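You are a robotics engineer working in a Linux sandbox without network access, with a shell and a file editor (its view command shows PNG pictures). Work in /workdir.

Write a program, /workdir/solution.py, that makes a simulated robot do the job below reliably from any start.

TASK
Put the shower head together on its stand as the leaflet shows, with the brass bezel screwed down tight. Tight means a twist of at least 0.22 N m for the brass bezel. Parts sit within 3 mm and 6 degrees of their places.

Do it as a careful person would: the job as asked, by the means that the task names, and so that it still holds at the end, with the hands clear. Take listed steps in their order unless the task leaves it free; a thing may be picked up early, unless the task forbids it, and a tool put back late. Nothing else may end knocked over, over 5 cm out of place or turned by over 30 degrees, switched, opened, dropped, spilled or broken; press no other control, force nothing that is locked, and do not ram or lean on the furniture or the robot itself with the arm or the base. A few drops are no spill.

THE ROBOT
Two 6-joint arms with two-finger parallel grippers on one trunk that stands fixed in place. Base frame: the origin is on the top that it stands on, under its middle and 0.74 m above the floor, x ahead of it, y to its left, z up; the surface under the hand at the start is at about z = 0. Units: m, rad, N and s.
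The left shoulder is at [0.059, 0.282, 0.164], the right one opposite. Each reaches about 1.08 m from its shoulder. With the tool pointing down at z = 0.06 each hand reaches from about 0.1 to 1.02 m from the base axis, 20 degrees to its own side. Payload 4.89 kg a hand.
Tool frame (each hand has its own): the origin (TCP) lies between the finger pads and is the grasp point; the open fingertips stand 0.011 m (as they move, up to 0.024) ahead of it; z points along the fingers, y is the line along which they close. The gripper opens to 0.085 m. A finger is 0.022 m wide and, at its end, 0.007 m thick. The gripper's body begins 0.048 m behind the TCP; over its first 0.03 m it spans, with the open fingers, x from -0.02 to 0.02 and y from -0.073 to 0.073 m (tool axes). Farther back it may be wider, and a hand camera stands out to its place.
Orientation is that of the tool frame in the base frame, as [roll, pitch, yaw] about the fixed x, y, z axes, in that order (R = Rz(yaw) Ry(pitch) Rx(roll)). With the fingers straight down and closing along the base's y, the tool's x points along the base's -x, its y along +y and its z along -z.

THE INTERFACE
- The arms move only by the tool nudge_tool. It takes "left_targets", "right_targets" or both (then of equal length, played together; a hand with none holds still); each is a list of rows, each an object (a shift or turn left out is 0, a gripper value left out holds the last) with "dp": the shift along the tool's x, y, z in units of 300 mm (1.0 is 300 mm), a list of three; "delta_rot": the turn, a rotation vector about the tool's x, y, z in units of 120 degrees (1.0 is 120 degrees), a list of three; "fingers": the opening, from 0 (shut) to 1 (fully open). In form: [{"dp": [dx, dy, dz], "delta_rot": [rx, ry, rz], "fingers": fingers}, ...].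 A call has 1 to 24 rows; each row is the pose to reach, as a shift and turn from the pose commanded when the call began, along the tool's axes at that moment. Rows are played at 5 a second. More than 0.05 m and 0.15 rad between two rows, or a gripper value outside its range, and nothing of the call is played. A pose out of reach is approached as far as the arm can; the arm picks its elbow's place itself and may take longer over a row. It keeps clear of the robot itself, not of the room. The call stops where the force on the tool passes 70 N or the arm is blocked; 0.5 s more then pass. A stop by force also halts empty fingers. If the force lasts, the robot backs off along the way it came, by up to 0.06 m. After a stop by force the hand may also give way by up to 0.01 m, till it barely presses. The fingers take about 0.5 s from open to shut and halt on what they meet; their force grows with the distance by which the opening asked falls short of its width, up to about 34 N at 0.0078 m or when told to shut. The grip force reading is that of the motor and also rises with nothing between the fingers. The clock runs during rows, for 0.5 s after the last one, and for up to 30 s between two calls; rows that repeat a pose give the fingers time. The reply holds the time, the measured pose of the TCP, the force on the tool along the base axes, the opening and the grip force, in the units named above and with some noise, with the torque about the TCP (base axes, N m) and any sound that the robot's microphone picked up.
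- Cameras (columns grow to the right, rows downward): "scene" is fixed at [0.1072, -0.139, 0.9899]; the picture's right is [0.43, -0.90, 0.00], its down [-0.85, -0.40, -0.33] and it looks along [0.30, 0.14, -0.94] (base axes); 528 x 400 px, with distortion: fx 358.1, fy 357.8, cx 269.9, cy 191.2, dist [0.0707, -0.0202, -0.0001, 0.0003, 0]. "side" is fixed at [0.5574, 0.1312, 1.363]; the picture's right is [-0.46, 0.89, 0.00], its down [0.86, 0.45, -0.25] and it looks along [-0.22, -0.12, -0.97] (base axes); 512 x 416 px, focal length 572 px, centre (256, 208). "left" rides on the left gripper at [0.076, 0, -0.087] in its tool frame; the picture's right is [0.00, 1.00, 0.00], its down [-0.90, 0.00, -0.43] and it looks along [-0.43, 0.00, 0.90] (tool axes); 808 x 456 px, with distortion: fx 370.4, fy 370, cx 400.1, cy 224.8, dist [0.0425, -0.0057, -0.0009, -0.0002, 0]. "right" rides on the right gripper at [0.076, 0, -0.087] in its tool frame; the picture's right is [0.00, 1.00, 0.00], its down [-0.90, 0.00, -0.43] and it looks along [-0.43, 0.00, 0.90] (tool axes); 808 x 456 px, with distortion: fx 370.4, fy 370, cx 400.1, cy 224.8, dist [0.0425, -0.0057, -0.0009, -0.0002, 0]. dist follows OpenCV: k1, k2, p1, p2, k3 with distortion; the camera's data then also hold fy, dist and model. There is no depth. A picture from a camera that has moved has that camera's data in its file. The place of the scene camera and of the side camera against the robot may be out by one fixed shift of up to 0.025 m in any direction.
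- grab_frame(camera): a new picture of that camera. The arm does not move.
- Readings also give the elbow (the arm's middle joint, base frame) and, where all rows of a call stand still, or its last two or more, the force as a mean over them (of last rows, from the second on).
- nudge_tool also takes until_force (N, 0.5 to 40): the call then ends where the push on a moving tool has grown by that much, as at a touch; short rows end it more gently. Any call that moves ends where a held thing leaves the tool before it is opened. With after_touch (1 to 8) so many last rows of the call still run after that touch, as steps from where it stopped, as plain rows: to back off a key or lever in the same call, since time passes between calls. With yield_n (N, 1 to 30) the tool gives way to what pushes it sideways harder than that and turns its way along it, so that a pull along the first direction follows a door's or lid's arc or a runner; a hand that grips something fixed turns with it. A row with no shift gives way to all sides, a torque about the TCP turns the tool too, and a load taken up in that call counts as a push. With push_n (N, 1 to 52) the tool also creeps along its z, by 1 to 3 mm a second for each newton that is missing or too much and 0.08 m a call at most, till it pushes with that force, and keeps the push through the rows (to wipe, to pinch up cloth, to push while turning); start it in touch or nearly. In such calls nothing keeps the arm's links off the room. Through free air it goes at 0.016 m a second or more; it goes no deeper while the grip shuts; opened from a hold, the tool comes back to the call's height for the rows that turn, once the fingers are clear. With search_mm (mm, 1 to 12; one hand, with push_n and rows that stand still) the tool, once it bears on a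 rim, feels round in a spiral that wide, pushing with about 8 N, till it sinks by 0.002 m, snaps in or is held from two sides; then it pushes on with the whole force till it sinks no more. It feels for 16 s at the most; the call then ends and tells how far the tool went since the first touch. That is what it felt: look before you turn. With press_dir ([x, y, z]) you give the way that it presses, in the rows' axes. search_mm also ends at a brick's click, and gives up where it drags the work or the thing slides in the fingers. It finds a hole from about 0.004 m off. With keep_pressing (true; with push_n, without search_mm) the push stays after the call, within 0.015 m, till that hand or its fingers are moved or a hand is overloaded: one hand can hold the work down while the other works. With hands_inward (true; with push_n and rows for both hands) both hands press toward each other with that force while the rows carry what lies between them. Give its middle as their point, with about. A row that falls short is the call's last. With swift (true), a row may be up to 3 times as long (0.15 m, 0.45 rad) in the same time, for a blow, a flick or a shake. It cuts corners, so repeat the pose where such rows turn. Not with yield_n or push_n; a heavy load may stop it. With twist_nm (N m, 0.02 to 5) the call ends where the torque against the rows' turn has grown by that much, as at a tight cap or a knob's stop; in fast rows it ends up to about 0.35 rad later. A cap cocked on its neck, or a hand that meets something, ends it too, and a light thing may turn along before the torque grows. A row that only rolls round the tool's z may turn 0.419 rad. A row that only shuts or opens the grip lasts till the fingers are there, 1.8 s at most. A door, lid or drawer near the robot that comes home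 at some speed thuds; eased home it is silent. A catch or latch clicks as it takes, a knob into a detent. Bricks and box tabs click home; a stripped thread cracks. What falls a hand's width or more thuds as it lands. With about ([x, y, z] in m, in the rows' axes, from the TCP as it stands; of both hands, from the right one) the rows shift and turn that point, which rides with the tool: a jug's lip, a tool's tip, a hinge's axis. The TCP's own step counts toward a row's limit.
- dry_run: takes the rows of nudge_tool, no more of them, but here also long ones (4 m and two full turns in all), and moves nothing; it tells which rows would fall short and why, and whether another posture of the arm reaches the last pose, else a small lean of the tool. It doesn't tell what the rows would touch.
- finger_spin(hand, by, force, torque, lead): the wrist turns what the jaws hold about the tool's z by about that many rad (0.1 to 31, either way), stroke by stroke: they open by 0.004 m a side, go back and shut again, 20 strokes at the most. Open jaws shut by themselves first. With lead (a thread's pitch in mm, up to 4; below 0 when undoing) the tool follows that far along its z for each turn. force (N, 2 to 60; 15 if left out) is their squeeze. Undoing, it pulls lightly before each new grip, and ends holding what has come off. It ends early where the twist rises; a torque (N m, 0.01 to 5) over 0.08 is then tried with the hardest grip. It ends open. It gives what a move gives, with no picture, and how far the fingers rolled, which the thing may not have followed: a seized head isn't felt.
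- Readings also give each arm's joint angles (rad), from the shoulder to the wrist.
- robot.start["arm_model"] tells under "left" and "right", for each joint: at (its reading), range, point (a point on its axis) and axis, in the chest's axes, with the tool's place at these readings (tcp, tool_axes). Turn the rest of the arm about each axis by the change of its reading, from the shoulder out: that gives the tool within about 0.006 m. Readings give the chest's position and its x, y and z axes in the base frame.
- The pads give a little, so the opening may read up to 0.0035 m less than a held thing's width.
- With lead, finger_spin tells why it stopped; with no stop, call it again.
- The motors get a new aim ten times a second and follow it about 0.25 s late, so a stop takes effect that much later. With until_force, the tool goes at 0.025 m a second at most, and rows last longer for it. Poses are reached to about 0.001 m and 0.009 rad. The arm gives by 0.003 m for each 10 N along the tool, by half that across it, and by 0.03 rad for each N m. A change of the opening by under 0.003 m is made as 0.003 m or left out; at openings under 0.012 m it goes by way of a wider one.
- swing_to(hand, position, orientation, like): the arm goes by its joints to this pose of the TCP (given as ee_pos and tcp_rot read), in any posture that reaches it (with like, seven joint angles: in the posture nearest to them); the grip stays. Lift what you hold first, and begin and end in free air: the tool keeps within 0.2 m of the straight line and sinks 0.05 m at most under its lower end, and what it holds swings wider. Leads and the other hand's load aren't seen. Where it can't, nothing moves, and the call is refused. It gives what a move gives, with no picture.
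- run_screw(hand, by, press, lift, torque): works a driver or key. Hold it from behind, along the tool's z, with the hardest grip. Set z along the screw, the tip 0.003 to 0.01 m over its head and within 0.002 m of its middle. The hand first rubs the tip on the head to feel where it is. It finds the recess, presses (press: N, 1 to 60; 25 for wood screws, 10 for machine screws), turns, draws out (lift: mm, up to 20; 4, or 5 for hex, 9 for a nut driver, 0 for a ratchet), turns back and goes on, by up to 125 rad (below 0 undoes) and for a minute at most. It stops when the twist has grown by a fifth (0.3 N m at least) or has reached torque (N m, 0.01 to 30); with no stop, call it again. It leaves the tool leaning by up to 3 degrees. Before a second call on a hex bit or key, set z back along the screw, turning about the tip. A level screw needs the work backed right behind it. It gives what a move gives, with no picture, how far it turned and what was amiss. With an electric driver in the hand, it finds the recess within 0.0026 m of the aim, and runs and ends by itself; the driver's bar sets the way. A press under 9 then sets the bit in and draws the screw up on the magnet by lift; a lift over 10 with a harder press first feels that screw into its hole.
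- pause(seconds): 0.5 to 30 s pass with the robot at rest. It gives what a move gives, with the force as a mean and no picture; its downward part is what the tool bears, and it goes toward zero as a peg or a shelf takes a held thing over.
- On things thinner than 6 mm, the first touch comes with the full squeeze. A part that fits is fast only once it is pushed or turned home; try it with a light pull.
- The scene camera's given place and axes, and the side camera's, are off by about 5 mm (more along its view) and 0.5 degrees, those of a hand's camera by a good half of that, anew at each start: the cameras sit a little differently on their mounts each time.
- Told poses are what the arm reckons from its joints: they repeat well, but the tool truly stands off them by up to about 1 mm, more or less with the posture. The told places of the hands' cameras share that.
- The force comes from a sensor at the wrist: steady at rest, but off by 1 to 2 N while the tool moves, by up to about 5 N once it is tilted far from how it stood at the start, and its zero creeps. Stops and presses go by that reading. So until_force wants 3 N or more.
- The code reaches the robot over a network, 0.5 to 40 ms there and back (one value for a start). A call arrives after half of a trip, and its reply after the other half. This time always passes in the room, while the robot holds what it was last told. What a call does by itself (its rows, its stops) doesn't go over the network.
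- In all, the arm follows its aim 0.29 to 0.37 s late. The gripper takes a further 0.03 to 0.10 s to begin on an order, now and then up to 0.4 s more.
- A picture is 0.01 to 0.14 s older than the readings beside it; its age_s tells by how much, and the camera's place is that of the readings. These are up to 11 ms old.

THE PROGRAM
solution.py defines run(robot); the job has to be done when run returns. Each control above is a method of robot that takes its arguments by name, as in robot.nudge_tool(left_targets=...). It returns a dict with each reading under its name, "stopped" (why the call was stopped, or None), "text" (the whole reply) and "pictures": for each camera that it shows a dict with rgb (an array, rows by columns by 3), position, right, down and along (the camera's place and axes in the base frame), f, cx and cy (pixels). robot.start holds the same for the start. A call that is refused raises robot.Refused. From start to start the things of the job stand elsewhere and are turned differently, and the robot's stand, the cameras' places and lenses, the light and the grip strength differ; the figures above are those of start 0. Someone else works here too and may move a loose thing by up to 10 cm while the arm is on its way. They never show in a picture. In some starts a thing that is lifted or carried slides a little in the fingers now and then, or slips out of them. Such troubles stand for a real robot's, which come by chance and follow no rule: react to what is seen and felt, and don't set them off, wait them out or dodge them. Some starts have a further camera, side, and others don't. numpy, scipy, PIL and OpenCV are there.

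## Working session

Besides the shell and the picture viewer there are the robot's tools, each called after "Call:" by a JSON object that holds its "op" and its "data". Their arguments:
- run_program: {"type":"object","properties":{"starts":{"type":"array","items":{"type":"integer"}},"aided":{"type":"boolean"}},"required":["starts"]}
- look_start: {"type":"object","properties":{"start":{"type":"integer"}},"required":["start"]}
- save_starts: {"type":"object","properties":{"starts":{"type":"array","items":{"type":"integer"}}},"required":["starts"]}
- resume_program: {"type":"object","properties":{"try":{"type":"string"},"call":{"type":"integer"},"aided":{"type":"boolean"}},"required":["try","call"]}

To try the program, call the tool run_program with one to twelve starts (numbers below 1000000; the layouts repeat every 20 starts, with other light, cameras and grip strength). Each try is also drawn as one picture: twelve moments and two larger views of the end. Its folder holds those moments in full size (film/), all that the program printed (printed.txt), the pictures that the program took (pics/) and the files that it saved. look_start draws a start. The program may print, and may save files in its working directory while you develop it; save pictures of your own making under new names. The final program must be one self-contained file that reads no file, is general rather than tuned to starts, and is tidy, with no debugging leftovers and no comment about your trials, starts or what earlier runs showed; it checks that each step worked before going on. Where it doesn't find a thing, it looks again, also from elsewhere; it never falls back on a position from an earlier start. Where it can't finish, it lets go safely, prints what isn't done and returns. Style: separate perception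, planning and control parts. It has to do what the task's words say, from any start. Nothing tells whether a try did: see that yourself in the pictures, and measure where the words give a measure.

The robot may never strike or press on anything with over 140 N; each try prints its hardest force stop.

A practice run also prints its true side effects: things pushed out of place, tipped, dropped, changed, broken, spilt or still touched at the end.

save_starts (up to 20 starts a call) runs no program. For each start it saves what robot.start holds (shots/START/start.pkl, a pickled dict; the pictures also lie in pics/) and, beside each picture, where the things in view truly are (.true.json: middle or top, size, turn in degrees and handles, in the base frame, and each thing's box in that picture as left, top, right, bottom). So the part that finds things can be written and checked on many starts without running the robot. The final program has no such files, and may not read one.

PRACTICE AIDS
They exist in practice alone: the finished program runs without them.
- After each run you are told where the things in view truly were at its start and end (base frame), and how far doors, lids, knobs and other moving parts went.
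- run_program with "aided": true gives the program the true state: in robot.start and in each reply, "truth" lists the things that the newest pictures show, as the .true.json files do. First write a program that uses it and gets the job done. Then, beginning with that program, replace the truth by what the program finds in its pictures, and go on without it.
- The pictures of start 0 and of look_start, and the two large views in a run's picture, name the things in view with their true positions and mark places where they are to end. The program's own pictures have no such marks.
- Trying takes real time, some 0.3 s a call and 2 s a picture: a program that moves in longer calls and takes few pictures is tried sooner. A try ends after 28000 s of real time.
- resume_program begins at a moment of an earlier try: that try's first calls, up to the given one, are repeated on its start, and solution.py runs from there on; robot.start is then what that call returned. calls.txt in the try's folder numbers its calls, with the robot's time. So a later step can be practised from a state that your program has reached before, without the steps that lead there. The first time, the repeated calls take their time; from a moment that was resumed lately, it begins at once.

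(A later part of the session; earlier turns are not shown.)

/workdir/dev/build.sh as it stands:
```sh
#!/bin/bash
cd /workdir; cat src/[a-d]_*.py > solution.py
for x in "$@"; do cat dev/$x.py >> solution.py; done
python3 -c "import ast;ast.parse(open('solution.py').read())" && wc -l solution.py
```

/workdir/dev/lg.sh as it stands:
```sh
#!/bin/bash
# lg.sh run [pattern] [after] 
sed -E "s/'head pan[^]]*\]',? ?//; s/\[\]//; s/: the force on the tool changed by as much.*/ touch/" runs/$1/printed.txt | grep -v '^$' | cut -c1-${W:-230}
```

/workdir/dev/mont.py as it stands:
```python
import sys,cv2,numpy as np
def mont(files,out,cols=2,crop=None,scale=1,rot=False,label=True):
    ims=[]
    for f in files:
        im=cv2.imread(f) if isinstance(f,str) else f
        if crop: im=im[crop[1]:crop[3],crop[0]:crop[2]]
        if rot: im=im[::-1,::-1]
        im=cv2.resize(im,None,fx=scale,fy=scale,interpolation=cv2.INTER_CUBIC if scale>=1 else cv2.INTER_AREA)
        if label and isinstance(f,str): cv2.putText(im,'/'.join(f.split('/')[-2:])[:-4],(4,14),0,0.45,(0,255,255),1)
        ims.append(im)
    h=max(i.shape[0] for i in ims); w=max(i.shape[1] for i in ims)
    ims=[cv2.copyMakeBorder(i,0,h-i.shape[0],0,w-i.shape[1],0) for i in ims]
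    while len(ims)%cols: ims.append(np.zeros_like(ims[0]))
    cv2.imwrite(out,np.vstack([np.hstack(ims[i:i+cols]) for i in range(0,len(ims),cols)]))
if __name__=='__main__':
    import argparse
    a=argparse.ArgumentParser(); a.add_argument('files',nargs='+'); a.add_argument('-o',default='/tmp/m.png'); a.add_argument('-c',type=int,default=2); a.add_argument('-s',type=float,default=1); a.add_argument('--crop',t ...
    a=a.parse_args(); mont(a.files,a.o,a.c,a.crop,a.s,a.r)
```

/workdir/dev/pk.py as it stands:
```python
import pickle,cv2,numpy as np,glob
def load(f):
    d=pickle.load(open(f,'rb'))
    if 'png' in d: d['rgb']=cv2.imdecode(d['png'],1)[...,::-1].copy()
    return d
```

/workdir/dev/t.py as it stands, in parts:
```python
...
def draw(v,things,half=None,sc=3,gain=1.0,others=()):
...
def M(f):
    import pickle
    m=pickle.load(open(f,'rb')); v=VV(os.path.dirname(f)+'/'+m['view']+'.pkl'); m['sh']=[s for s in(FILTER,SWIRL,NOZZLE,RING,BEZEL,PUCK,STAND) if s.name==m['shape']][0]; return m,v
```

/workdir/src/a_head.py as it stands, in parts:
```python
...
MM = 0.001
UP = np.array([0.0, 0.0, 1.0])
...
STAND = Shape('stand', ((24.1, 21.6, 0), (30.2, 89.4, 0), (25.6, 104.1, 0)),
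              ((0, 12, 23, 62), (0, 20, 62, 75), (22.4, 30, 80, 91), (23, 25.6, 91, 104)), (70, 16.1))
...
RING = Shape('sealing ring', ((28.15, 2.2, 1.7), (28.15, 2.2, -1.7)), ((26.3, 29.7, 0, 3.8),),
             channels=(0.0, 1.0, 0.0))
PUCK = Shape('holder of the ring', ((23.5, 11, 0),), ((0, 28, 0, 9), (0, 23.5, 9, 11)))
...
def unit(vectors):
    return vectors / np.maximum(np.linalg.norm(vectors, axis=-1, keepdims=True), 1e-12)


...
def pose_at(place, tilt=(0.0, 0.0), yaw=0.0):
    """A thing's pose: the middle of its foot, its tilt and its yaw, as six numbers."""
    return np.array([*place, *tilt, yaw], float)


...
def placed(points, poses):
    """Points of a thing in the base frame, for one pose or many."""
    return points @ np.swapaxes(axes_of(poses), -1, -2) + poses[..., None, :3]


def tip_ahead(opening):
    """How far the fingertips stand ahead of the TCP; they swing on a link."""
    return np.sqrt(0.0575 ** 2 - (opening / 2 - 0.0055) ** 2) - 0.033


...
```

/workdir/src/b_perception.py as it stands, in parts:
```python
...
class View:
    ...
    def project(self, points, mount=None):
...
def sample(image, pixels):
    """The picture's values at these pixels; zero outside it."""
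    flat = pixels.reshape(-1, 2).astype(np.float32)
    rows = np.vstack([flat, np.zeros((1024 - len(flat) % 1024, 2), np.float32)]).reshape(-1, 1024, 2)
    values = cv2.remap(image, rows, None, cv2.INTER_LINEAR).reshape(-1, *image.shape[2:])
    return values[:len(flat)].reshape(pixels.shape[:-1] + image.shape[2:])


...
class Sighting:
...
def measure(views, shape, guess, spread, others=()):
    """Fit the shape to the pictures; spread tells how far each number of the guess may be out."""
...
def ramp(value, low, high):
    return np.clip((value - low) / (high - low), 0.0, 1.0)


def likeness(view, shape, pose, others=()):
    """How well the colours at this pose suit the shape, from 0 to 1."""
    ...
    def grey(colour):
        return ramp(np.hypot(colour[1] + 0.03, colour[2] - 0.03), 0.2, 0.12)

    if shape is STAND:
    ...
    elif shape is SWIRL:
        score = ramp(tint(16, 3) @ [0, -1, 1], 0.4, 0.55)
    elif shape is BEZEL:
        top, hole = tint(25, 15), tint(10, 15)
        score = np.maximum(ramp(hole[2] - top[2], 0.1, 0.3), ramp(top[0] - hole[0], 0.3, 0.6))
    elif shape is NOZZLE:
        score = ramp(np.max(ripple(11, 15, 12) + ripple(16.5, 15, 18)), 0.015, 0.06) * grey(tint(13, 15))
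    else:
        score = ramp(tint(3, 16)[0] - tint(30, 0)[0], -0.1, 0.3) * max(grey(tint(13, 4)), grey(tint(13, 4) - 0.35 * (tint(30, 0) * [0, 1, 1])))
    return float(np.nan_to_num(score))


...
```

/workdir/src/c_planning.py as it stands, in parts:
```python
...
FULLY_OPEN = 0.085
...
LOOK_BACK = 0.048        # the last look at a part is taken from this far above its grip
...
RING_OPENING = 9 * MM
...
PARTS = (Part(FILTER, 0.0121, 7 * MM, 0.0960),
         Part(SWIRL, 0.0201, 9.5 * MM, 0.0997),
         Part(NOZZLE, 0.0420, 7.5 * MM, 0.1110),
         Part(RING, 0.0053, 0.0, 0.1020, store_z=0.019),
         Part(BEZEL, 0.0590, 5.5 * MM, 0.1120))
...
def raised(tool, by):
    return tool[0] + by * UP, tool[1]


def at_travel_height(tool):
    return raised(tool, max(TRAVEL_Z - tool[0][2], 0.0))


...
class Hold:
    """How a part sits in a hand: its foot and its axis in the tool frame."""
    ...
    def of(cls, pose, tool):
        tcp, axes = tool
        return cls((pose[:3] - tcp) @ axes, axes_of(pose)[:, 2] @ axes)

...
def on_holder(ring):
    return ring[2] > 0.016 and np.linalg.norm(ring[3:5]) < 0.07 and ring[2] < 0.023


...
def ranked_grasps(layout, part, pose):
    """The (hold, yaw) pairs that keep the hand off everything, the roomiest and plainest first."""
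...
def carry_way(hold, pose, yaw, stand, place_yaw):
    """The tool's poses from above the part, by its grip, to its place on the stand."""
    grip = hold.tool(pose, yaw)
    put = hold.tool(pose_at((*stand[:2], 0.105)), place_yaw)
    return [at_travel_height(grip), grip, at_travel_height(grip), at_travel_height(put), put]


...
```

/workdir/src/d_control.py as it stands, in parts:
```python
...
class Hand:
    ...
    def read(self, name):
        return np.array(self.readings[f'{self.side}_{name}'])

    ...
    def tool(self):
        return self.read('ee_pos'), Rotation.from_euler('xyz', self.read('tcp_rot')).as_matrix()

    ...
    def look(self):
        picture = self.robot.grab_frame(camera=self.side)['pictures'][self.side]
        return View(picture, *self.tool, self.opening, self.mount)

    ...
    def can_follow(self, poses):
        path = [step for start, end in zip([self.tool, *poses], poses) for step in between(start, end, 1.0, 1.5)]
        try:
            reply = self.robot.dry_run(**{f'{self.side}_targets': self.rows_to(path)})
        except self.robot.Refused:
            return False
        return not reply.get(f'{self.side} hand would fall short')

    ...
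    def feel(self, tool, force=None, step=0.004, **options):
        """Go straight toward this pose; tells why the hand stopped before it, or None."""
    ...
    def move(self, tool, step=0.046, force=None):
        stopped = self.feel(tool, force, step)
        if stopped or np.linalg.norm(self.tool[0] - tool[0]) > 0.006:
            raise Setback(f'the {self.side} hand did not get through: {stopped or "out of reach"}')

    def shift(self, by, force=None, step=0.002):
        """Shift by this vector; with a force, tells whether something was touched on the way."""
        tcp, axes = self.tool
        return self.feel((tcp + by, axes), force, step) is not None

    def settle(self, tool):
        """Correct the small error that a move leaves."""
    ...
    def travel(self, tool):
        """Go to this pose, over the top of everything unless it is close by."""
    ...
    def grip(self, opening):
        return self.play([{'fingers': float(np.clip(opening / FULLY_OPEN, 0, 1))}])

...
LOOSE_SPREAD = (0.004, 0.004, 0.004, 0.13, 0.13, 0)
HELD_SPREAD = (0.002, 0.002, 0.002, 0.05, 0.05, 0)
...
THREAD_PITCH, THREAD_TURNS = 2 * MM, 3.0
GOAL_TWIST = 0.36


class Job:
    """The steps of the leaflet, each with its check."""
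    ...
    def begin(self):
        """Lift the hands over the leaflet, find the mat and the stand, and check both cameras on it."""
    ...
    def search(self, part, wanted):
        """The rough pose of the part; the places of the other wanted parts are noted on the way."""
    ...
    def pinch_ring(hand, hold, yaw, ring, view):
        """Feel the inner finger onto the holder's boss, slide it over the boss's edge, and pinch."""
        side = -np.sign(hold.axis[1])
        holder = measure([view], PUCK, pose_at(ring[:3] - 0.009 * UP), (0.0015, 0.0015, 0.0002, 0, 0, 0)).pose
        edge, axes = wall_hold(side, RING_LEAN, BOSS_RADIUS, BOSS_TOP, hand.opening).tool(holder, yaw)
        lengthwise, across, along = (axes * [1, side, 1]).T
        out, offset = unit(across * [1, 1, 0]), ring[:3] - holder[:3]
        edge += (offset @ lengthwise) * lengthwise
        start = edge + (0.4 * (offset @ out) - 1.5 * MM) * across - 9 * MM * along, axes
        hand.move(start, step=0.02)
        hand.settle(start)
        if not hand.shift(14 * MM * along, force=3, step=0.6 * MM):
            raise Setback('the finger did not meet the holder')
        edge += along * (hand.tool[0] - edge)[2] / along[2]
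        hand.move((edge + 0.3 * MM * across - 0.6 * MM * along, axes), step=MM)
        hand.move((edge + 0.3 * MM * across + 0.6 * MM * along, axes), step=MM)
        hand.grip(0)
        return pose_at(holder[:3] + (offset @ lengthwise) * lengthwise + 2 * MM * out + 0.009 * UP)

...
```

```bash
cd /workdir && for s in 161 165; do echo == $s; dev/lg.sh 032_start$s | grep -v settle | grep -B16 -A8 -m1 SETBACK; done; echo == 162;  dev/lg.sh 032_start162 | grep -v settle | grep -B12 -A12 -m1 SETBACK; grep -h "measure take nozzle" runs/032_start16[23]/printed.txt | cut -c1-200
```

```text
== 161
  measure inspect filter screen q=0.65 [0.3344 0.016  0.0929] tilt [-0.4  5.2] vs guess [-0.1  0.4 -3.1] truth [([0.335, 0.016, 0.105], [0.096, 0.113], 0)]
DBG   seen filter screen 0.6450745382920007 [-0.1409  0.3586 92.8875] [-0.4079  5.1953]
    73.4 l feel<move<travel n=11  p=[273.2 330.2 519.3] yaw=-0 F=[ 0.1 -0.2 -0.7] Tz=0.00 w=84.8 
  look v014_overview left t=73 real=116
  look v015_overview right t=39 real=117
    78.4 r feel<move<travel n=11  p=[472.7 -94.7 178.3] yaw=-0 F=[-0.7 -0.4  0.5] Tz=0.00 w=85.3 
    79.4 r feel<move<travel n=2  p=[474.7 -93.5  91.7] yaw=-0 F=[-0.1  0.1  0.9] Tz=0.01 w=85.3 
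  look v016_take right t=79 real=126
  measure take swirl insert q=0.90 [ 0.4733 -0.0973  0.0104] tilt [ 0.  -0.3] vs guess [-1.  -3.7  0.4] truth [([0.474, -0.098, 0.018], [0.01, 0.026], 0)]
    80.9 r grip<take<put_on n=1  p=[474.7 -93.6  91.9] yaw=-0 F=[-0.4  0.   0.9] Tz=0.01 w=32.3 
    81.7 r feel<move<take n=1  p=[473.4 -97.2  66.4] yaw=-0 F=[-0.1  0.2  0.5] Tz=0.01 w=32.3 
    83.6 r feel<move<take n=6 {'until_force': 6} p=[473.7 -97.1  44.4] yaw=-0 F=[-0.3  0.1  0.7] Tz=0.01 w=32.3 
    84.6 r grip<take<put_on n=1  p=[473.7 -97.1  44.4] yaw=0 F=[-0.3  0.1  0.6] Tz=0.01 w=19.5 
    85.8 r feel<move<put_on n=3  p=[473.5 -97.2  52.6] yaw=0 F=[0.2 0.7 0.5] Tz=-0.01 w=19.5 
    87.5 r feel<move<carry n=5  p=[472.6 -97.4 179.6] yaw=0 F=[-0.2  0.1 -0.2] Tz=-0.01 w=19.5 
    89.3 r feel<move<carry n=6  p=[335.5  16.4 184.4] yaw=-0 F=[ 0.2 -0.1  0.3] Tz=-0.01 w=9.7 ['stopped in row 6 (right hand): the held thing left the tool; the commanded pose is now the measured one']
SETBACK swirl insert: the right hand did not get through: stopped in row 6 (right hand): the held thing left the tool; the commanded pose is now the measured one
    90.4 r grip<recover<run n=1  p=[335.6  16.4 184.4] yaw=-0 F=[0.2 0.  0.4] Tz=0.00 w=17.6 
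    91.6 r grip<recover<run n=1  p=[335.6  16.4 184.3] yaw=-0 F=[0.1 0.  0.4] Tz=-0.01 w=85.3 
    94.5 r feel<move<travel n=11  p=[ 274.1 -329.6  520. ] yaw=-0 F=[0.  0.6 0.3] Tz=0.01 w=85.3 
  look v017_overview left t=73 real=149
  look v018_overview right t=94 real=150
SETBACK swirl insert: no hand can get at it
  look v019_overview left t=73 real=154
  look v020_overview right t=94 real=156
== 165
  look v015_overview right t=41 real=125
    82.8 l feel<move<travel n=11  p=[496.5  74.2 179.7] yaw=-0 F=[ 0.1 -0.4  0. ] Tz=-0.01 w=84.7 
    84.0 l feel<move<travel n=2  p=[497.8  72.5  92.3] yaw=-0 F=[ 0.4 -0.4  0.1] Tz=0.01 w=84.7 
  look v016_take left t=84 real=134
  measure take swirl insert q=0.94 [0.4948 0.0761 0.0099] tilt [-0.1 -0.6] vs guess [-2.5  2.9 -0.1] truth [([0.494, 0.076, 0.018], [0.01, 0.026], 0)]
    85.5 l grip<take<put_on n=1  p=[497.9  72.7  92.1] yaw=-0 F=[ 0.3 -0.1 -0.1] Tz=0.00 w=31.8 
    86.4 l feel<move<take n=1  p=[494.8  75.8  66.2] yaw=-0 F=[ 0.5 -0.1 -0.2] Tz=0.00 w=31.8 
    88.3 l feel<move<take n=6 {'until_force': 6} p=[494.5  76.7  42.9] yaw=0 F=[ 0.1  0.2 -0.1] Tz=0.01 w=31.8 
    89.4 l grip<take<put_on n=1  p=[494.5  76.7  43. ] yaw=0 F=[0.  0.3 0.1] Tz=0.00 w=19.6 
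    90.7 l feel<move<put_on n=3  p=[494.7  76.8  51.6] yaw=0 F=[ 0.4  0.1 -0.5] Tz=-0.01 w=19.6 
    92.4 l feel<move<carry n=5  p=[494.7  76.8 179.1] yaw=-0 F=[ 0.  -0.3 -1. ] Tz=0.01 w=19.6 
    94.5 l feel<move<carry n=7  p=[335.7 -34.9 184.2] yaw=-0 F=[ 0.8 -0.3 -0.2] Tz=-0.01 w=19.6 
  look v017_carry left t=94 real=153
  measure carry swirl insert q=0.65 [ 0.3361 -0.0348  0.151 ] tilt [-0.4 -0.7] vs guess [ 0.1  0.7 -0.1] truth [([0.335, -0.035, 0.159], [0.151, 0.167], 0)]
    96.0 l feel<move<lower n=3  p=[336.  -35.  155.2] yaw=-0 F=[ 0.3 -0.3 -0.4] Tz=0.00 w=19.2 
    99.5 l feel<shift<lower n=14 {'until_force': 4} p=[335.9 -35.  129.9] yaw=-0 F=[-0.3  0.6  2.9] Tz=0.01 w=19.2 
SETBACK swirl insert: it met nothing on the stand
    100.6 l grip<recover<run n=1  p=[336.  -34.7 130. ] yaw=0 F=[0.4 1.9 3.7] Tz=0.03 w=26.3 
    101.7 l feel<move<rise n=2  p=[335.9 -34.6 178.3] yaw=0 F=[-0.1  0.1 -0.6] Tz=0.00 w=27.8 
    103.0 l grip<recover<run n=1  p=[336.  -34.6 178.3] yaw=0 F=[-0.1  0.1 -0.9] Tz=-0.01 w=84.7 
    105.9 l feel<move<travel n=11  p=[273.4 330.8 518.4] yaw=0 F=[ 0.   0.2 -0.5] Tz=-0.01 w=84.7 
  look v018_overview left t=106 real=176
  look v019_overview right t=41 real=177
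SETBACK swirl insert: no hand can get at it
  look v020_overview left t=106 real=182
== 162
    38.5 r feel<move<rise n=1  p=[335.  -35.9 180.1] yaw=80 F=[0.3 0.  0.1] Tz=-0.01 w=85.1 
    41.6 r feel<move<travel n=11  p=[ 275.1 -328.9  520.3] yaw=-0 F=[-0.3  0.3 -0.3] Tz=-0.02 w=85.1 
  look v009_overview left t=26 real=58
  look v010_overview right t=42 real=58
    47.3 l feel<move<travel n=9  p=[271.1  98.4 180.7] yaw=-0 F=[-0.3 -0.2  0.3] Tz=0.01 w=85.1 
    48.4 l feel<move<travel n=2  p=[274.8  97.7  89.8] yaw=-0 F=[-0.2 -0.4  0.8] Tz=0.00 w=85.1 
  look v011_take left t=48 real=76
  measure take filter screen q=0.96 [0.2728 0.0973 0.0097] tilt [-0.3 -0.4] vs guess [-0.8 -0.5 -0.3] truth [([0.273, 0.098, 0.019], [0.01, 0.027], 0)]
    50.0 l grip<take<put_on n=1  p=[274.7  97.7  89.4] yaw=-0 F=[-0.3 -0.3  0.9] Tz=0.00 w=24.8 
    51.0 l feel<move<take n=1  p=[272.4  97.4  62.5] yaw=-0 F=[-0.1 -0.6  1.1] Tz=0.00 w=24.8 
    52.9 l feel<move<take n=6 {'until_force': 6} p=[272.8  97.   41.8] yaw=-0 F=[-0.2 -0.8  0.2] Tz=0.00 w=24.8 
    54.0 l grip<take<put_on n=1  p=[272.7  97.1  41.6] yaw=-0 F=[-0.7 -0.6  0.7] Tz=0.00 w=3.2 
SETBACK filter screen: the fingers stand at 3.2 mm, so they do not hold it
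    55.1 l grip<recover<run n=1  p=[272.7  97.1  41.6] yaw=-0 F=[-0.6 -0.6  0.7] Tz=0.00 w=11.2 
    56.6 l feel<move<rise n=4  p=[272.3  97.7 179.9] yaw=-0 F=[-0.6 -0.8 -0.6] Tz=-0.02 w=11.2 
    58.1 l grip<recover<run n=1  p=[272.4  97.6 179.9] yaw=-0 F=[-0.5 -0.8 -0.7] Tz=-0.02 w=85.1 
    60.7 l feel<move<travel n=9  p=[273.9 329.  520.3] yaw=-0 F=[-0.6  0.5  0.2] Tz=0.00 w=85.1 
  look v012_overview left t=61 real=90
  look v013_overview right t=42 real=91
    66.9 l feel<move<travel n=12  p=[326.7  70.5 179.6] yaw=-90 F=[-0.4  0.7  0.2] Tz=0.01 w=85.1 
    68.0 l feel<move<travel n=2  p=[328.1  70.3  89.4] yaw=-90 F=[-0.7  0.   0. ] Tz=0.00 w=85.1 
  look v014_take left t=68 real=101
  measure take filter screen q=0.95 [0.3289 0.0727 0.0095] tilt [-0.7  0. ] vs guess [ 1.   2.7 -0.5] truth [([0.329, 0.074, 0.019], [0.01, 0.027], 0)]
    69.6 l grip<take<put_on n=1  p=[328.   70.1  89. ] yaw=-90 F=[-0.8  0.2  0.2] Tz=0.01 w=24.3 
    70.5 l feel<move<take n=1  p=[329.5  73.1  63.2] yaw=-90 F=[-0.9 -0.1  0.2] Tz=0.00 w=24.3 
  measure take nozzle plate q=0.84 [ 0.4927 -0.0028  0.0099] tilt [ 0.1 -0.5] vs guess [-1.3 -0.1 -0.1] truth [([0.493, -0.002, 0.018], [0.01, 0.025], 0)]
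  measure take nozzle plate q=0.86 [ 0.4927 -0.0025  0.0101] tilt [-0.  -0.4] vs guess [-1.3  0.1  0.1] truth [([0.493, -0.002, 0.018], [0.01, 0.025], 0)]
  measure take nozzle plate q=0.85 [ 0.4925 -0.0026  0.0098] tilt [-0.2 -0.5] vs guess [-1.5  0.1 -0.2] truth [([0.493, -0.002, 0.018], [0.01, 0.025], 0)]
  measure take nozzle plate q=0.83 [0.3954 0.1728 0.0098] tilt [-0.2 -0.3] vs guess [ 4.8  0.8 -0.2] truth [([0.395, 0.173, 0.018], [0.01, 0.025], 0)]
  measure take nozzle plate q=0.83 [0.396  0.1724 0.0095] tilt [-0.2 -0.4] vs guess [ 4.8  5.2 -0.5] truth [([0.395, 0.173, 0.018], [0.01, 0.025], 0)]
  measure take nozzle plate q=0.83 [0.3955 0.1727 0.0091] tilt [-0.1 -0.2] vs guess [ 4.8 -2.4 -0.9] truth [([0.395, 0.173, 0.018], [0.01, 0.025], 0)]
```

```bash
cd /workdir && echo == 168; dev/lg.sh 032_start168 | grep -A70 -m1 "measure take sealing" | grep -v "overview\|settle"; echo == 169; dev/lg.sh 032_start169 | grep -v "settle\|overview" | grep -B7 -A14 SETBACK
```

```text
== 168
  measure take sealing ring q=1.00 [ 0.3162 -0.241   0.0183] tilt [0.4 0. ] vs guess [ 4.3  2.9 -0.7] truth [([0.315, -0.24, 0.021], [0.019, 0.023], 0)]
    144.3 r grip<take<put_on n=1  p=[ 323.3 -284.1   85.9] yaw=15 F=[-3.2  0.8 -0.4] Tz=-0.24 w=8.4 
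  measure pinch_ring holder of the ring q=0.98 [ 0.3161 -0.2412  0.0095] tilt [0. 0.] vs guess [-0.1 -0.2  0.3] truth 
    145.5 r feel<move<pinch_ring n=2  p=[ 328.1 -284.7   46.7] yaw=15 F=[-2.9  0.8 -1.1] Tz=-0.21 w=8.4 
    150.5 r feel<shift<pinch_ring n=24 {'until_force': 3} p=[ 326.5 -278.3   37.6] yaw=15 F=[-1.9  0.6 -0.3] Tz=-0.15 w=8.4 ['stopped in row 22 (right hand) touch
    151.8 r feel<move<pinch_ring n=3  p=[ 326.4 -281.3   37.7] yaw=15 F=[-2.9  0.6 -0.9] Tz=-0.21 w=8.4 
    152.9 r feel<move<pinch_ring n=2  p=[ 326.3 -280.1   37.7] yaw=15 F=[-2.4  0.4 -0.8] Tz=-0.18 w=8.4 
    154.0 r grip<pinch_ring<take n=1  p=[ 327.7 -280.6   37.3] yaw=15 F=[-1.4 -0.9  0.2] Tz=-0.22 w=0.0 ['stopped in row 1 (right hand): the held thing left the tool; the commanded pose is now the measured one']
SETBACK sealing ring: the fingers stand at 0.0 mm, so they do not hold it
    155.1 r grip<recover<run n=1  p=[ 327.6 -280.6   37.2] yaw=15 F=[-3.2  0.6 -0.9] Tz=-0.25 w=8.0 
    156.6 r feel<move<rise n=4  p=[ 327.3 -279.8  179.8] yaw=15 F=[-3.4  0.8 -1.4] Tz=-0.25 w=8.0 
    158.1 r grip<recover<run n=1  p=[ 327.4 -280.1  179.9] yaw=15 F=[-2.9  0.6 -1.2] Tz=-0.24 w=85.2 
    160.4 r feel<move<travel n=8  p=[ 275.1 -330.5  519.7] yaw=0 F=[-0.6 -0.5 -0.6] Tz=-0.02 w=85.2 
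    163.9 r feel<move<travel n=8  p=[ 316.8 -208.1  180.8] yaw=-0 F=[ 1.8 -0.9  0.4] Tz=-0.18 w=85.2 
    165.2 r feel<move<travel n=3  p=[ 318.1 -208.5   86.1] yaw=0 F=[ 1.6 -1.4  0.9] Tz=-0.17 w=85.2 
  look v029_take right t=165 real=284
  measure take sealing ring q=0.97 [ 0.3185 -0.2447  0.0195] tilt [11.2  7.4] vs guess [0.4 5.  0.5] truth [([0.317, -0.243, 0.021], [0.008, 0.035], 17)]
    166.9 r feel<move<rise n=3  p=[ 318.5 -208.5  180. ] yaw=0 F=[ 1.  -1.5 -0.4] Tz=-0.14 w=85.2 
    168.8 r feel<move<travel n=6  p=[ 322.4 -223.4  180.3] yaw=-0 F=[-1.   0.5 -0.6] Tz=-0.03 w=85.2 
    169.9 r feel<move<travel n=2  p=[ 321.7 -223.2   96.5] yaw=0 F=[-1.4  0.  -0.2] Tz=-0.05 w=85.2 
  look v030_take right t=170 real=290
  measure take sealing ring q=0.99 [ 0.3177 -0.2441  0.0193] tilt [12.9  8.6] vs guess [-0.8  0.6 -0.2] truth [([0.317, -0.243, 0.021], [0.008, 0.035], 17)]
    171.8 r grip<take<put_on n=1  p=[ 321.8 -223.2   96.4] yaw=0 F=[-1.3 -0.3  0. ] Tz=-0.06 w=9.2 
  measure pinch_ring holder of the ring q=0.87 [ 0.3151 -0.2406  0.0102] tilt [0. 0.] vs guess [-2.6  3.5 -0.1] truth 
    173.0 r feel<move<pinch_ring n=2  p=[ 317.9 -240.7   66.2] yaw=0 F=[ 0.6  0.5 -0.2] Tz=-0.02 w=9.2 
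    178.5 r feel<shift<pinch_ring n=24 {'until_force': 3} p=[ 317.8 -240.6   52.3] yaw=0 F=[ 0.2 -0.2 -0.2] Tz=-0.02 w=9.2 
SETBACK sealing ring: the finger did not meet the holder
    179.6 r grip<recover<run n=1  p=[ 317.8 -240.6   52.3] yaw=0 F=[0.3 0.4 0.4] Tz=-0.01 w=17.2 
    180.9 r feel<move<rise n=3  p=[ 316.8 -240.5  180.3] yaw=0 F=[-0.3  0.4 -0.1] Tz=-0.04 w=17.2 
    182.2 r grip<recover<run n=1  p=[ 316.8 -240.4  180. ] yaw=0 F=[-0.4  0.3 -0.5] Tz=-0.04 w=85.2 
    184.5 r feel<move<travel n=8  p=[ 274.3 -328.4  519.9] yaw=-0 F=[-0.4 -0.3  0.1] Tz=-0.03 w=85.2 
    188.0 r feel<move<travel n=8  p=[ 320.  -206.3  180. ] yaw=-0 F=[ 1.1 -1.5  0.4] Tz=-0.15 w=85.2 
    189.3 r feel<move<travel n=3  p=[ 322.1 -205.2   86.2] yaw=0 F=[ 1.6 -0.8  0.2] Tz=-0.17 w=85.2 
  look v033_take right t=189 real=313
  measure take sealing ring q=0.95 [ 0.3182 -0.2438  0.0195] tilt [13.3  8.6] vs guess [-2.9  2.9  0.5] truth [([0.317, -0.243, 0.021], [0.008, 0.035], 17)]
    191.0 r feel<move<rise n=3  p=[ 321.5 -205.6  179.8] yaw=0 F=[ 1.1 -1.8  0. ] Tz=-0.15 w=85.2 
    193.1 r feel<move<travel n=7  p=[ 322.2 -223.   180. ] yaw=-0 F=[-1.6  0.5 -0.8] Tz=-0.06 w=85.2 
    194.2 r feel<move<travel n=2  p=[ 321.8 -223.4   97.7] yaw=0 F=[-1.6  0.1 -0.4] Tz=-0.05 w=85.2 
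  look v034_take right t=194 real=320
  measure take sealing ring q=0.99 [ 0.3181 -0.2444  0.0193] tilt [13.   8.6] vs guess [-0.  -0.6 -0.2] truth [([0.317, -0.243, 0.021], [0.008, 0.035], 17)]
    195.7 r grip<take<put_on n=1  p=[ 321.7 -223.4   97.6] yaw=0 F=[-1.7  0.1 -0.5] Tz=-0.06 w=8.4 
  measure pinch_ring holder of the ring q=0.87 [ 0.3155 -0.2408  0.0103] tilt [0. 0.] vs guess [-2.7  3.6  0. ] truth 
    197.1 r feel<move<pinch_ring n=3  p=[ 319.2 -240.8   67. ] yaw=-0 F=[0.4 0.2 0. ] Tz=-0.03 w=8.4 
    203.5 r feel<shift<pinch_ring n=24 {'until_force': 3} p=[ 317.7 -240.9   51.8] yaw=-0 F=[0.2 0.  0.4] Tz=-0.03 w=8.4 
SETBACK sealing ring: the finger did not meet the holder
    204.6 r grip<recover<run n=1  p=[ 317.7 -241.    51.8] yaw=-0 F=[0.2 0.5 0.1] Tz=-0.04 w=16.4 
    205.9 r feel<move<rise n=3  p=[ 318.  -240.   179.9] yaw=-0 F=[-0.3  0.5 -0.3] Tz=-0.03 w=16.4 
    207.4 r grip<recover<run n=1  p=[ 318.2 -240.1  179.9] yaw=-0 F=[-0.6  0.5 -0.4] Tz=-0.05 w=85.2 
    209.7 r feel<move<travel n=8  p=[ 275.6 -328.3  520.5] yaw=-0 F=[-0.8 -0.3 -0.2] Tz=-0.03 w=85.2 
== 169
  measure take nozzle plate q=0.86 [ 0.4722 -0.2419  0.0092] tilt [-0.2 -0.6] vs guess [ 0.5 -0.3  0.3] truth [([0.471, -0.243, 0.018], [0.01, 0.025], 0)]
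    121.3 r grip<take<put_on n=1  p=[ 470.8 -242.2   86.9] yaw=0 F=[0.7 0.3 0.6] Tz=0.03 w=54.1 
    122.2 r feel<move<take n=1  p=[ 472.2 -241.1   61.1] yaw=-0 F=[-0.6 -0.5  0.2] Tz=0.01 w=54.1 
    124.1 r feel<move<take n=6 {'until_force': 6} p=[ 472.5 -241.9   39.3] yaw=-0 F=[-0.5 -0.3  0.6] Tz=0.02 w=54.1 
    125.8 r grip<take<put_on n=1  p=[ 472.5 -241.9   39.5] yaw=-0 F=[-0.1 -0.4  0.7] Tz=0.02 w=42.1 
    127.1 r feel<move<put_on n=3  p=[ 472.1 -242.    47.2] yaw=-0 F=[ 0.4 -0.1 -0.5] Tz=-0.02 w=42.1 
    129.1 r feel<move<carry n=5  p=[ 472.1 -242.2  179.6] yaw=-0 F=[ 0.1  0.1 -0.6] Tz=0.01 w=34.5 ['heard: thud', 'stopped in row 5 (right hand): the held thing left the tool; the commanded pose is now the measured one']
SETBACK nozzle plate: the right hand did not get through: stopped in row 5 (right hand): the held thing left the tool; the commanded pose is now the measured one
    129.9 r grip<recover<run n=1  p=[ 472.1 -242.1  179.6] yaw=-0 F=[ 0.1  0.  -0.3] Tz=0.01 w=42.3 
    131.2 r grip<recover<run n=1  p=[ 472.1 -242.1  179.5] yaw=-0 F=[ 0.1  0.1 -0.5] Tz=0.01 w=85.1 
    133.7 r feel<move<travel n=9  p=[ 274.8 -329.1  520.2] yaw=-0 F=[-0.2  0.  -1. ] Tz=0.02 w=85.1 
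    137.9 r feel<move<travel n=9  p=[ 477.2 -231.4  178.3] yaw=0 F=[-0.4 -0.2  0.1] Tz=0.02 w=85.1 
    139.0 r feel<move<travel n=2  p=[ 480.7 -229.4   88.2] yaw=0 F=[-0.3 -0.2  0.5] Tz=0.02 w=85.1 
  look v026_take right t=139 real=228
  measure take nozzle plate q=0.86 [ 0.4668 -0.2358  0.0088] tilt [-0.1 -0.6] vs guess [-13.3  -5.6  -1.2] truth [([0.466, -0.237, 0.018], [0.01, 0.025], 0)]
    140.3 r feel<move<rise n=2  p=[ 480.5 -230.4  179.7] yaw=0 F=[-0.1 -0.1 -0.6] Tz=0.00 w=85.1 
    141.2 r feel<move<travel n=1  p=[ 466.5 -235.5  180.1] yaw=0 F=[-0.1  0.   0.3] Tz=0.01 w=85.1 
    142.4 r feel<move<travel n=3  p=[ 466.7 -235.4   86.7] yaw=0 F=[-0.2 -0.1  0.7] Tz=0.02 w=85.1 
  look v027_take right t=142 real=232
  measure take nozzle plate q=0.85 [ 0.4669 -0.2361  0.0093] tilt [-0.3 -0.7] vs guess [ 0.1 -0.4  0.5] truth [([0.466, -0.237, 0.018], [0.01, 0.025], 0)]
    143.7 r grip<take<put_on n=1  p=[ 466.6 -235.3   86.6] yaw=0 F=[ 0.1 -0.4  0.4] Tz=0.02 w=54.5 
    144.6 r feel<move<take n=1  p=[ 466.8 -235.9   60.9] yaw=0 F=[-0.2 -0.1  1. ] Tz=0.03 w=54.5 
--
  measure take brass bezel q=0.98 [ 0.3506 -0.2087  0.0097] tilt [-0.2 -0.1] vs guess [-1.5  1.  -0.3] truth [([0.35, -0.21, 0.018], [0.01, 0.025], 0)]
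    214.0 r grip<take<put_on n=1  p=[ 352.5 -210.    82.8] yaw=60 F=[ 0.1 -0.1  0.5] Tz=0.02 w=71.3 
    214.8 r feel<move<take n=1  p=[ 350.9 -207.7   56.3] yaw=60 F=[0.4 0.1 0.4] Tz=0.03 w=71.3 
    216.7 r feel<move<take n=6 {'until_force': 6} p=[ 350.7 -208.6   34.6] yaw=60 F=[-0.4  0.1  0.9] Tz=0.01 w=71.3 
    218.5 r grip<take<put_on n=1  p=[ 350.6 -208.5   34.7] yaw=60 F=[-0.1 -0.2  0.5] Tz=0.01 w=59.1 
    219.7 r feel<move<put_on n=3  p=[ 350.4 -208.4   42.1] yaw=60 F=[-0.5  0.1 -0.7] Tz=0.01 w=59.1 
    221.1 r feel<move<carry n=5  p=[ 350.1 -208.6  157.7] yaw=60 F=[-0.4  0.2 -0.4] Tz=-0.01 w=51.3 ['stopped in row 5 (right hand): the held thing left the tool; the commanded pose is now the measured one']
SETBACK brass bezel: the right hand did not get through: stopped in row 5 (right hand): the held thing left the tool; the commanded pose is now the measured one
    222.2 r grip<recover<run n=1  p=[ 350.1 -208.5  157.7] yaw=60 F=[-0.3 -0.1 -0.3] Tz=-0.02 w=59.1 
    223.1 r feel<move<rise n=1  p=[ 350.  -208.9  179.9] yaw=60 F=[-0.3 -0.3 -0.1] Tz=-0.02 w=59.1 
    224.2 r grip<recover<run n=1  p=[ 350.  -208.9  179.9] yaw=60 F=[ 0.1 -0.1 -0.4] Tz=0.00 w=85.1 
    226.6 r feel<move<travel n=9  p=[ 275.  -329.5  519.5] yaw=-0 F=[ 0.   0.  -0.5] Tz=0.00 w=85.1 
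    229.8 r feel<move<travel n=9  p=[ 349.5 -211.   180.5] yaw=60 F=[ 0.1 -0.1  0.3] Tz=0.03 w=85.1 
    231.1 r feel<move<travel n=3  p=[ 352.5 -210.5   82.1] yaw=60 F=[ 0.4 -0.1  0.2] Tz=0.01 w=85.1 
  look v040_take right t=231 real=404
  measure take brass bezel q=0.98 [ 0.3506 -0.2082  0.0098] tilt [-0.2 -0.2] vs guess [-1.1  1.9 -0.2] truth [([0.357, -0.209, 0.018], [0.01, 0.025], 0)]
    232.4 r grip<take<put_on n=1  p=[ 352.4 -210.4   82.4] yaw=60 F=[0.  0.  0.5] Tz=0.00 w=71.3 
    233.3 r feel<move<take n=1  p=[ 350.9 -208.2   57.1] yaw=60 F=[ 0.2 -0.3  0.7] Tz=0.03 w=71.3 
    235.2 r feel<move<take n=6 {'until_force': 6} p=[ 351.1 -208.2   33.6] yaw=60 F=[ 0.1 -0.2  1. ] Tz=0.02 w=71.3 
    236.2 r grip<take<put_on n=1  p=[ 351.1 -208.2   33.6] yaw=60 F=[-0.2 -0.4  0.7] Tz=0.03 w=51.3 
SETBACK brass bezel: the fingers stand at 51.3 mm, so they do not hold it
    237.3 r grip<recover<run n=1  p=[ 351.1 -208.2   33.5] yaw=60 F=[-0.4 -0.2  1.1] Tz=0.03 w=59.1 
    238.8 r feel<move<rise n=4  p=[ 349.8 -208.3  180.3] yaw=60 F=[ 0.5 -0.2 -0.4] Tz=-0.01 w=59.1 
    239.8 r grip<recover<run n=1  p=[ 350.7 -207.4  180.2] yaw=60 F=[-0.3 -0.4 -0.5] Tz=0.00 w=85.1 
    242.3 r feel<move<travel n=9  p=[ 274.6 -329.9  520.5] yaw=0 F=[-0.6  0.  -0.3] Tz=0.00 w=85.1 
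    245.5 r feel<move<travel n=9  p=[ 436.  -204.7  179.2] yaw=-0 F=[ 0.  -0.4  0.2] Tz=0.03 w=85.1 
    246.8 r feel<move<travel n=3  p=[ 437.  -203.6   83.1] yaw=-0 F=[-0.1 -0.3  0.8] Tz=0.03 w=85.1 
  look v043_take right t=247 real=426
  measure take brass bezel q=0.95 [ 0.4357 -0.2006  0.0094] tilt [-0.1 -0.2] vs guess [-1.1  3.1 -0.6] truth [([0.435, -0.202, 0.018], [0.01, 0.025], 0)]
    248.1 r grip<take<put_on n=1  p=[ 437.  -203.6   83.2] yaw=-0 F=[-0.2  0.1  0.9] Tz=0.03 w=71.3 
    249.0 r feel<move<take n=1  p=[ 435.2 -200.    55.7] yaw=-0 F=[-0.3  0.2  0.3] Tz=0.04 w=71.3 
    250.9 r feel<move<take n=6 {'until_force': 6} p=[ 436.2 -200.8   34.7] yaw=0 F=[-0.1  0.1  0.8] Tz=0.02 w=71.3 
    252.6 r grip<take<put_on n=1  p=[ 436.3 -200.8   34.8] yaw=0 F=[-0.2 -0.5  0.9] Tz=0.02 w=59.6 
    253.9 r feel<move<put_on n=3  p=[ 435.9 -200.8   42.1] yaw=0 F=[-0.1  0.3 -1.7] Tz=-0.03 w=59.6 
    255.5 r feel<move<carry n=5  p=[ 435.6 -200.9  180.3] yaw=0 F=[-0.3 -0.2 -1.2] Tz=-0.01 w=59.6 
```

```bash
cd /workdir && cat > dev/t8.py <<'E'
exec(open('/workdir/dev/t.py').read())
ims=[]
angle = np.linspace(0, 2 * np.pi, 72, endpoint=False); outward=np.stack([np.cos(angle), np.sin(angle), 0 * angle], 1)
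for f in sorted(glob.glob('/workdir/runs/032_*/m_*take_noz*')):
    m,v=M(f); pose=m['pose']
    tint=lambda r,h: np.median(sample(v.tint,v.project(placed((r*outward+h*UP)*MM,pose))),0)
    def spec(radius,height):
        light = sample(v.tint, v.project(placed((radius * outward + height*UP) * MM, pose)))[..., 0]
        s=np.abs(np.fft.rfft(light)) * 2 / len(angle); return int(s[4:].argmax()+4), round(float(s[4:].max()),3)
    print(f[-34:],'%.2f'%m['q'],'%.2f'%likeness(v,m['sh'],pose),tint(13,15),tint(32,0),spec(11,15),spec(16.5,15))
    ims.append(draw(v,[(m['sh'],pose)],half=70,sc=2))
mont(ims,'/tmp/m.png',5)
for f in sorted(glob.glob('/workdir/runs/032_*/m_*take_[fsb]*')):
    m,v=M(f); l=likeness(v,m['sh'],m['pose'],[(STAND,v.d['stand'])])
    if l<0.95 or m['q']<0.8: print(f[-34:],m['q'],l)
E
python3 dev/t8.py
```

```text
s/032_start160/m_v024_take_noz.pkl 0.72 0.98 [-1.02  0.02 -0.08] [-1.23 -0.15 -0.01] (12, 0.685) (18, 0.736)
s/032_start162/m_v024_take_noz.pkl 0.84 0.45 [-1.15  0.06 -0.11] [-1.32 -0.09 -0.08] (12, 0.69) (18, 0.666)
s/032_start162/m_v027_take_noz.pkl 0.86 0.55 [-0.96  0.06 -0.1 ] [-1.15 -0.08 -0.07] (12, 0.679) (18, 0.634)
s/032_start162/m_v030_take_noz.pkl 0.85 0.65 [-1.03  0.06 -0.09] [-1.21 -0.08 -0.07] (12, 0.688) (18, 0.664)
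s/032_start163/m_v023_take_noz.pkl 0.83 0.56 [-0.94  0.09 -0.07] [-1.14 -0.1   0.02] (12, 0.654) (18, 0.714)
s/032_start163/m_v026_take_noz.pkl 0.83 0.47 [-0.95  0.09 -0.08] [-1.15 -0.1   0.01] (12, 0.675) (18, 0.694)
s/032_start163/m_v029_take_noz.pkl 0.83 0.61 [-0.92  0.08 -0.07] [-1.11 -0.1   0.02] (12, 0.663) (18, 0.695)
s/032_start164/m_v022_take_noz.pkl 0.71 1.00 [-1.07  0.04 -0.04] [-1.32 -0.14  0.04] (12, 0.601) (18, 0.582)
s/032_start166/m_v022_take_noz.pkl 0.76 1.00 [-0.95  0.04 -0.02] [-1.18 -0.14  0.06] (12, 0.631) (18, 0.659)
s/032_start167/m_v022_take_noz.pkl 0.80 1.00 [-1.11  0.03 -0.01] [-1.29 -0.17  0.08] (12, 0.533) (18, 0.533)
s/032_start167/m_v023_take_noz.pkl 0.83 1.00 [-1.19  0.03 -0.03] [-1.31 -0.17  0.08] (12, 0.546) (18, 0.542)
s/032_start168/m_v021_take_noz.pkl 0.82 1.00 [-0.93  0.04 -0.03] [-1.24 -0.12  0.03] (12, 0.648) (18, 0.65)
s/032_start169/m_v022_take_noz.pkl 0.86 1.00 [-0.69 -0.03  0.06] [-1.   -0.17  0.1 ] (12, 0.54) (18, 0.545)
s/032_start169/m_v023_take_noz.pkl 0.86 1.00 [-0.94  0.02  0.  ] [-1.14 -0.16  0.08] (12, 0.535) (18, 0.524)
s/032_start169/m_v026_take_noz.pkl 0.86 1.00 [-0.7  -0.03  0.06] [-1.02 -0.17  0.09] (12, 0.538) (18, 0.549)
s/032_start169/m_v027_take_noz.pkl 0.85 1.00 [-1.05  0.02 -0.  ] [-1.26 -0.17  0.09] (12, 0.54) (18, 0.528)
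s/032_start170/m_v021_take_noz.pkl 0.88 1.00 [-1.06  0.02 -0.04] [-1.28 -0.14  0.02] (12, 0.704) (18, 0.738)
s/032_start171/m_v021_take_noz.pkl 0.80 0.93 [-1.09  0.07 -0.05] [-1.28 -0.11  0.04] (12, 0.62) (18, 0.644)
s/032_start160/m_v011_take_fil.pkl 0.9461214030779677 0.7382320165634155
s/032_start160/m_v016_take_swi.pkl 0.03998511419303134 0.0
s/032_start162/m_v011_take_fil.pkl 0.9553842942806194 0.9046558737754822
s/032_start165/m_v011_take_fil.pkl 0.9690021410059764 0.7720983087881108
```

View /tmp/m.png

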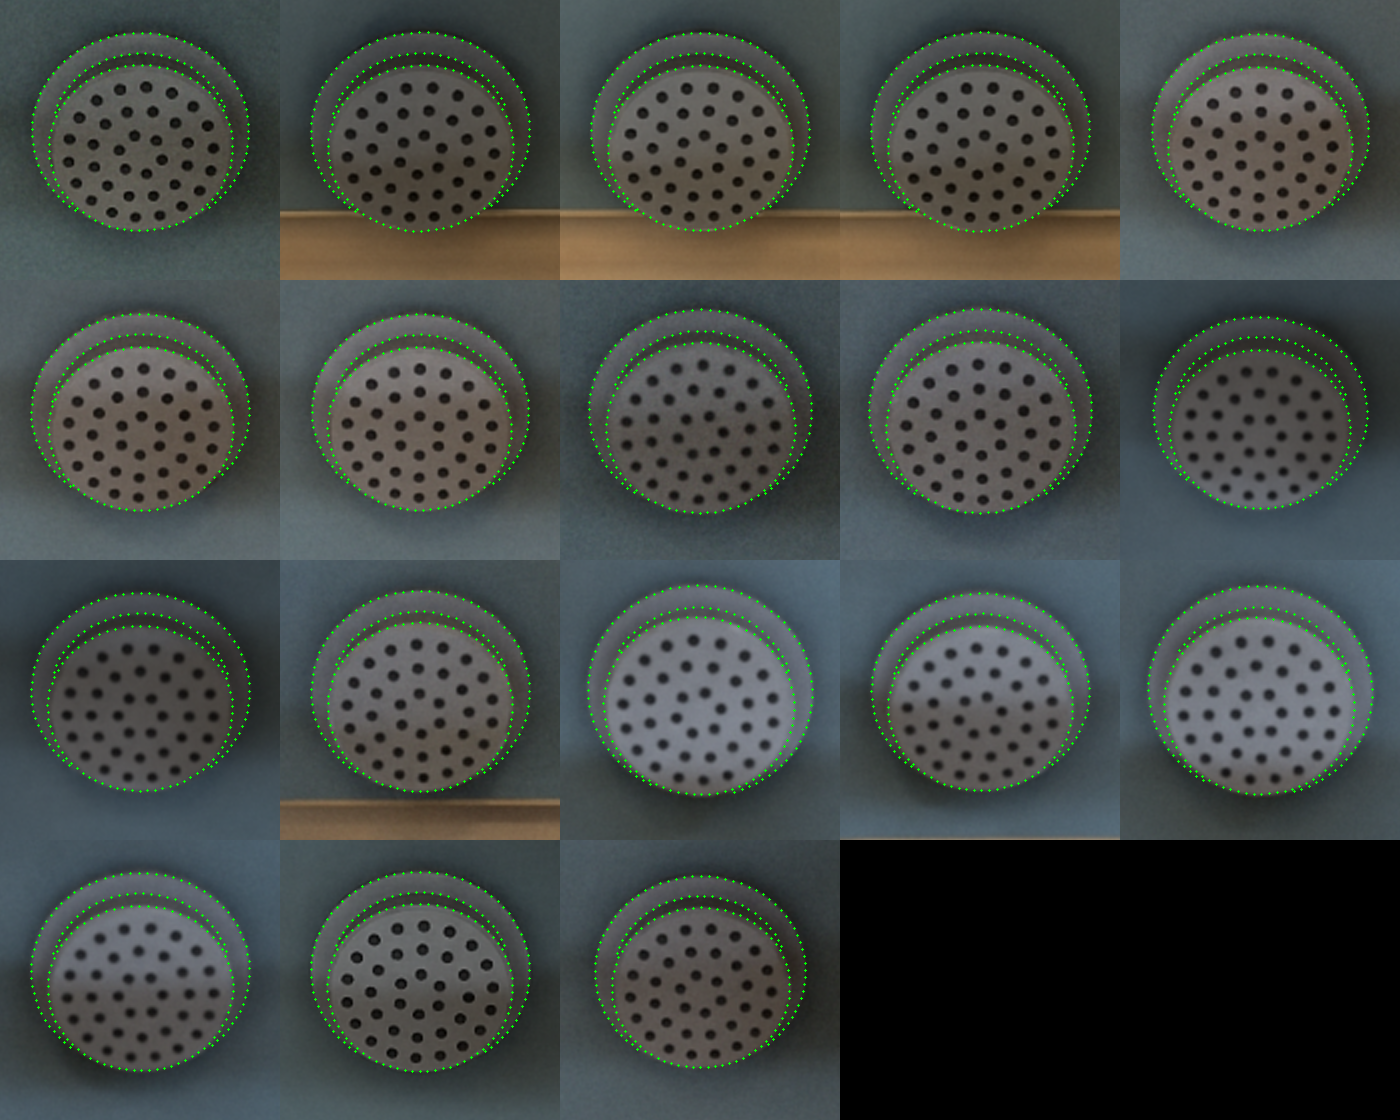

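```bash
cd /workdir && python3 - <<'E'
p='src/b_perception.py'; s=open(p).read()
s=s.replace(" * max(grey(tint(13, 4)), grey(tint(13, 4) - 0.35 * (tint(30, 0) * [0, 1, 1])))"," * grey(tint(13, 4))")
s=s.replace('''        return ramp(np.hypot(colour[1] + 0.03, colour[2] - 0.03), 0.2, 0.12)
''','''        """Bare metal and grey plastic take on some of the warm or cool colour around them."""
        warmth, stain = colour @ [0, 0.55, -0.83], colour @ [0, 0.83, 0.55]
        return ramp(abs(warmth - 0.02), 0.3, 0.19) * ramp(abs(stain), 0.2, 0.12)
''')
open(p,'w').write(s)
p='src/d_control.py'; s=open(p).read()
s=s.replace("edge + 0.3 * MM * across","edge + PAST * across")
s=s.replace("GOAL_TWIST = 0.36","GOAL_TWIST = 0.36\nPAST = 0.3 * MM")
open(p,'w').write(s)
E
cat > dev/x4.py <<'E'

def _run(robot):
    global PAST
    job = Job(robot); job.begin(); part = PARTS[3]
    rng = np.random.default_rng(int(abs(robot.start['right_ee_pos'][0]) * 1e5 + abs(robot.start['left_ee_pos'][1]) * 1e6))
    pose = job.search(part, PARTS); H = job.hands['right']
    offs = [0, -0.8, 0.8, -1.6, 1.6, -2.4, 2.4] if rng.random() < 0.5 else [0, 0.8, -0.8, 1.6, -1.6, 2.4, -2.4]
    for off in offs + offs[:5]:
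        PAST = (0.3 + off) * MM
        grasps = [g for g in ranked_grasps(job.layout, part, pose)[:10] if H.can_follow([at_travel_height(H.tool)] + carry_way(g[0], pose, g[1], H.stand, g[1])[:3])]
        hold, yaw = grasps[rng.integers(len(grasps))]
        H.travel(raised(hold.tool(pose, yaw), LOOK_BACK)); view = H.look()
        pose = measure([view], RING, pose, LOOSE_SPREAD).pose
        if not on_holder(pose): print('RES off holder', pose); break
        pose[3:5] = 0
        hp = measure([view], PUCK, pose_at(pose[:3] - 0.009 * UP), (0.0015, 0.0015, 0.0002, 0, 0, 0)).pose
        H.grip(RING_OPENING); w = H.opening
        side = -np.sign(hold.axis[1]); ax = hold.tool(pose, yaw)[1]; out = unit(side * ax[:, 1] * [1, 1, 0]); d = (pose - hp)[:3] @ out
        p2 = job.pinch_ring(H, hold, yaw, pose, view); w2 = H.opening; at = H.tool
        ok = w2 > 0.003; info = ''
        if ok:
            h = Hold.of(p2, H.tool); H.move(raised(H.tool, 0.008), step=0.003); H.feel(raised(H.tool, 0.02), step=0.02)
            s = measure([H.look()], RING, h.pose(H.tool), HELD_SPREAD); h = Hold.of(s.pose, H.tool); ok = H.opening > 0.003
            wall = h.foot + 0.028 * unit(np.array([0, side, 0]) - h.axis * h.axis[1] * side) + 0.002 * h.axis
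            info = 'q=%.2f depth=%.1f lean=%.1f roll=%.1f w=%.1f' % (s.quality, (tip_ahead(H.opening) - wall[2]) * 1e3, np.degrees(np.arctan2(-side * h.axis[1], -h.axis[2])), np.degrees(h.axis[0]), H.opening * 1e3)
            if ok:
                t = h.tool(pose_at(hp[:3] + 0.0100 * UP), yaw); H.move(raised(t, 0.005), step=0.01); H.settle(raised(t, 0.005)); H.feel(t, force=3, step=0.001)
        print('RES off=%+.1f d=%.1f w0=%.1f w=%.1f ok=%d yaw=%.0f side=%d %s' % (off, d * 1e3, w * 1e3, w2 * 1e3, ok, np.degrees(yaw), side, info))
        H.grip(0.009); H.shift(-0.015 * H.tool[1][:, 2], step=0.004); H.shift(0.03 * UP, step=0.02); H.grip(FULLY_OPEN)
E
dev/build.sh shim x4
```

```text
1040 solution.py
```

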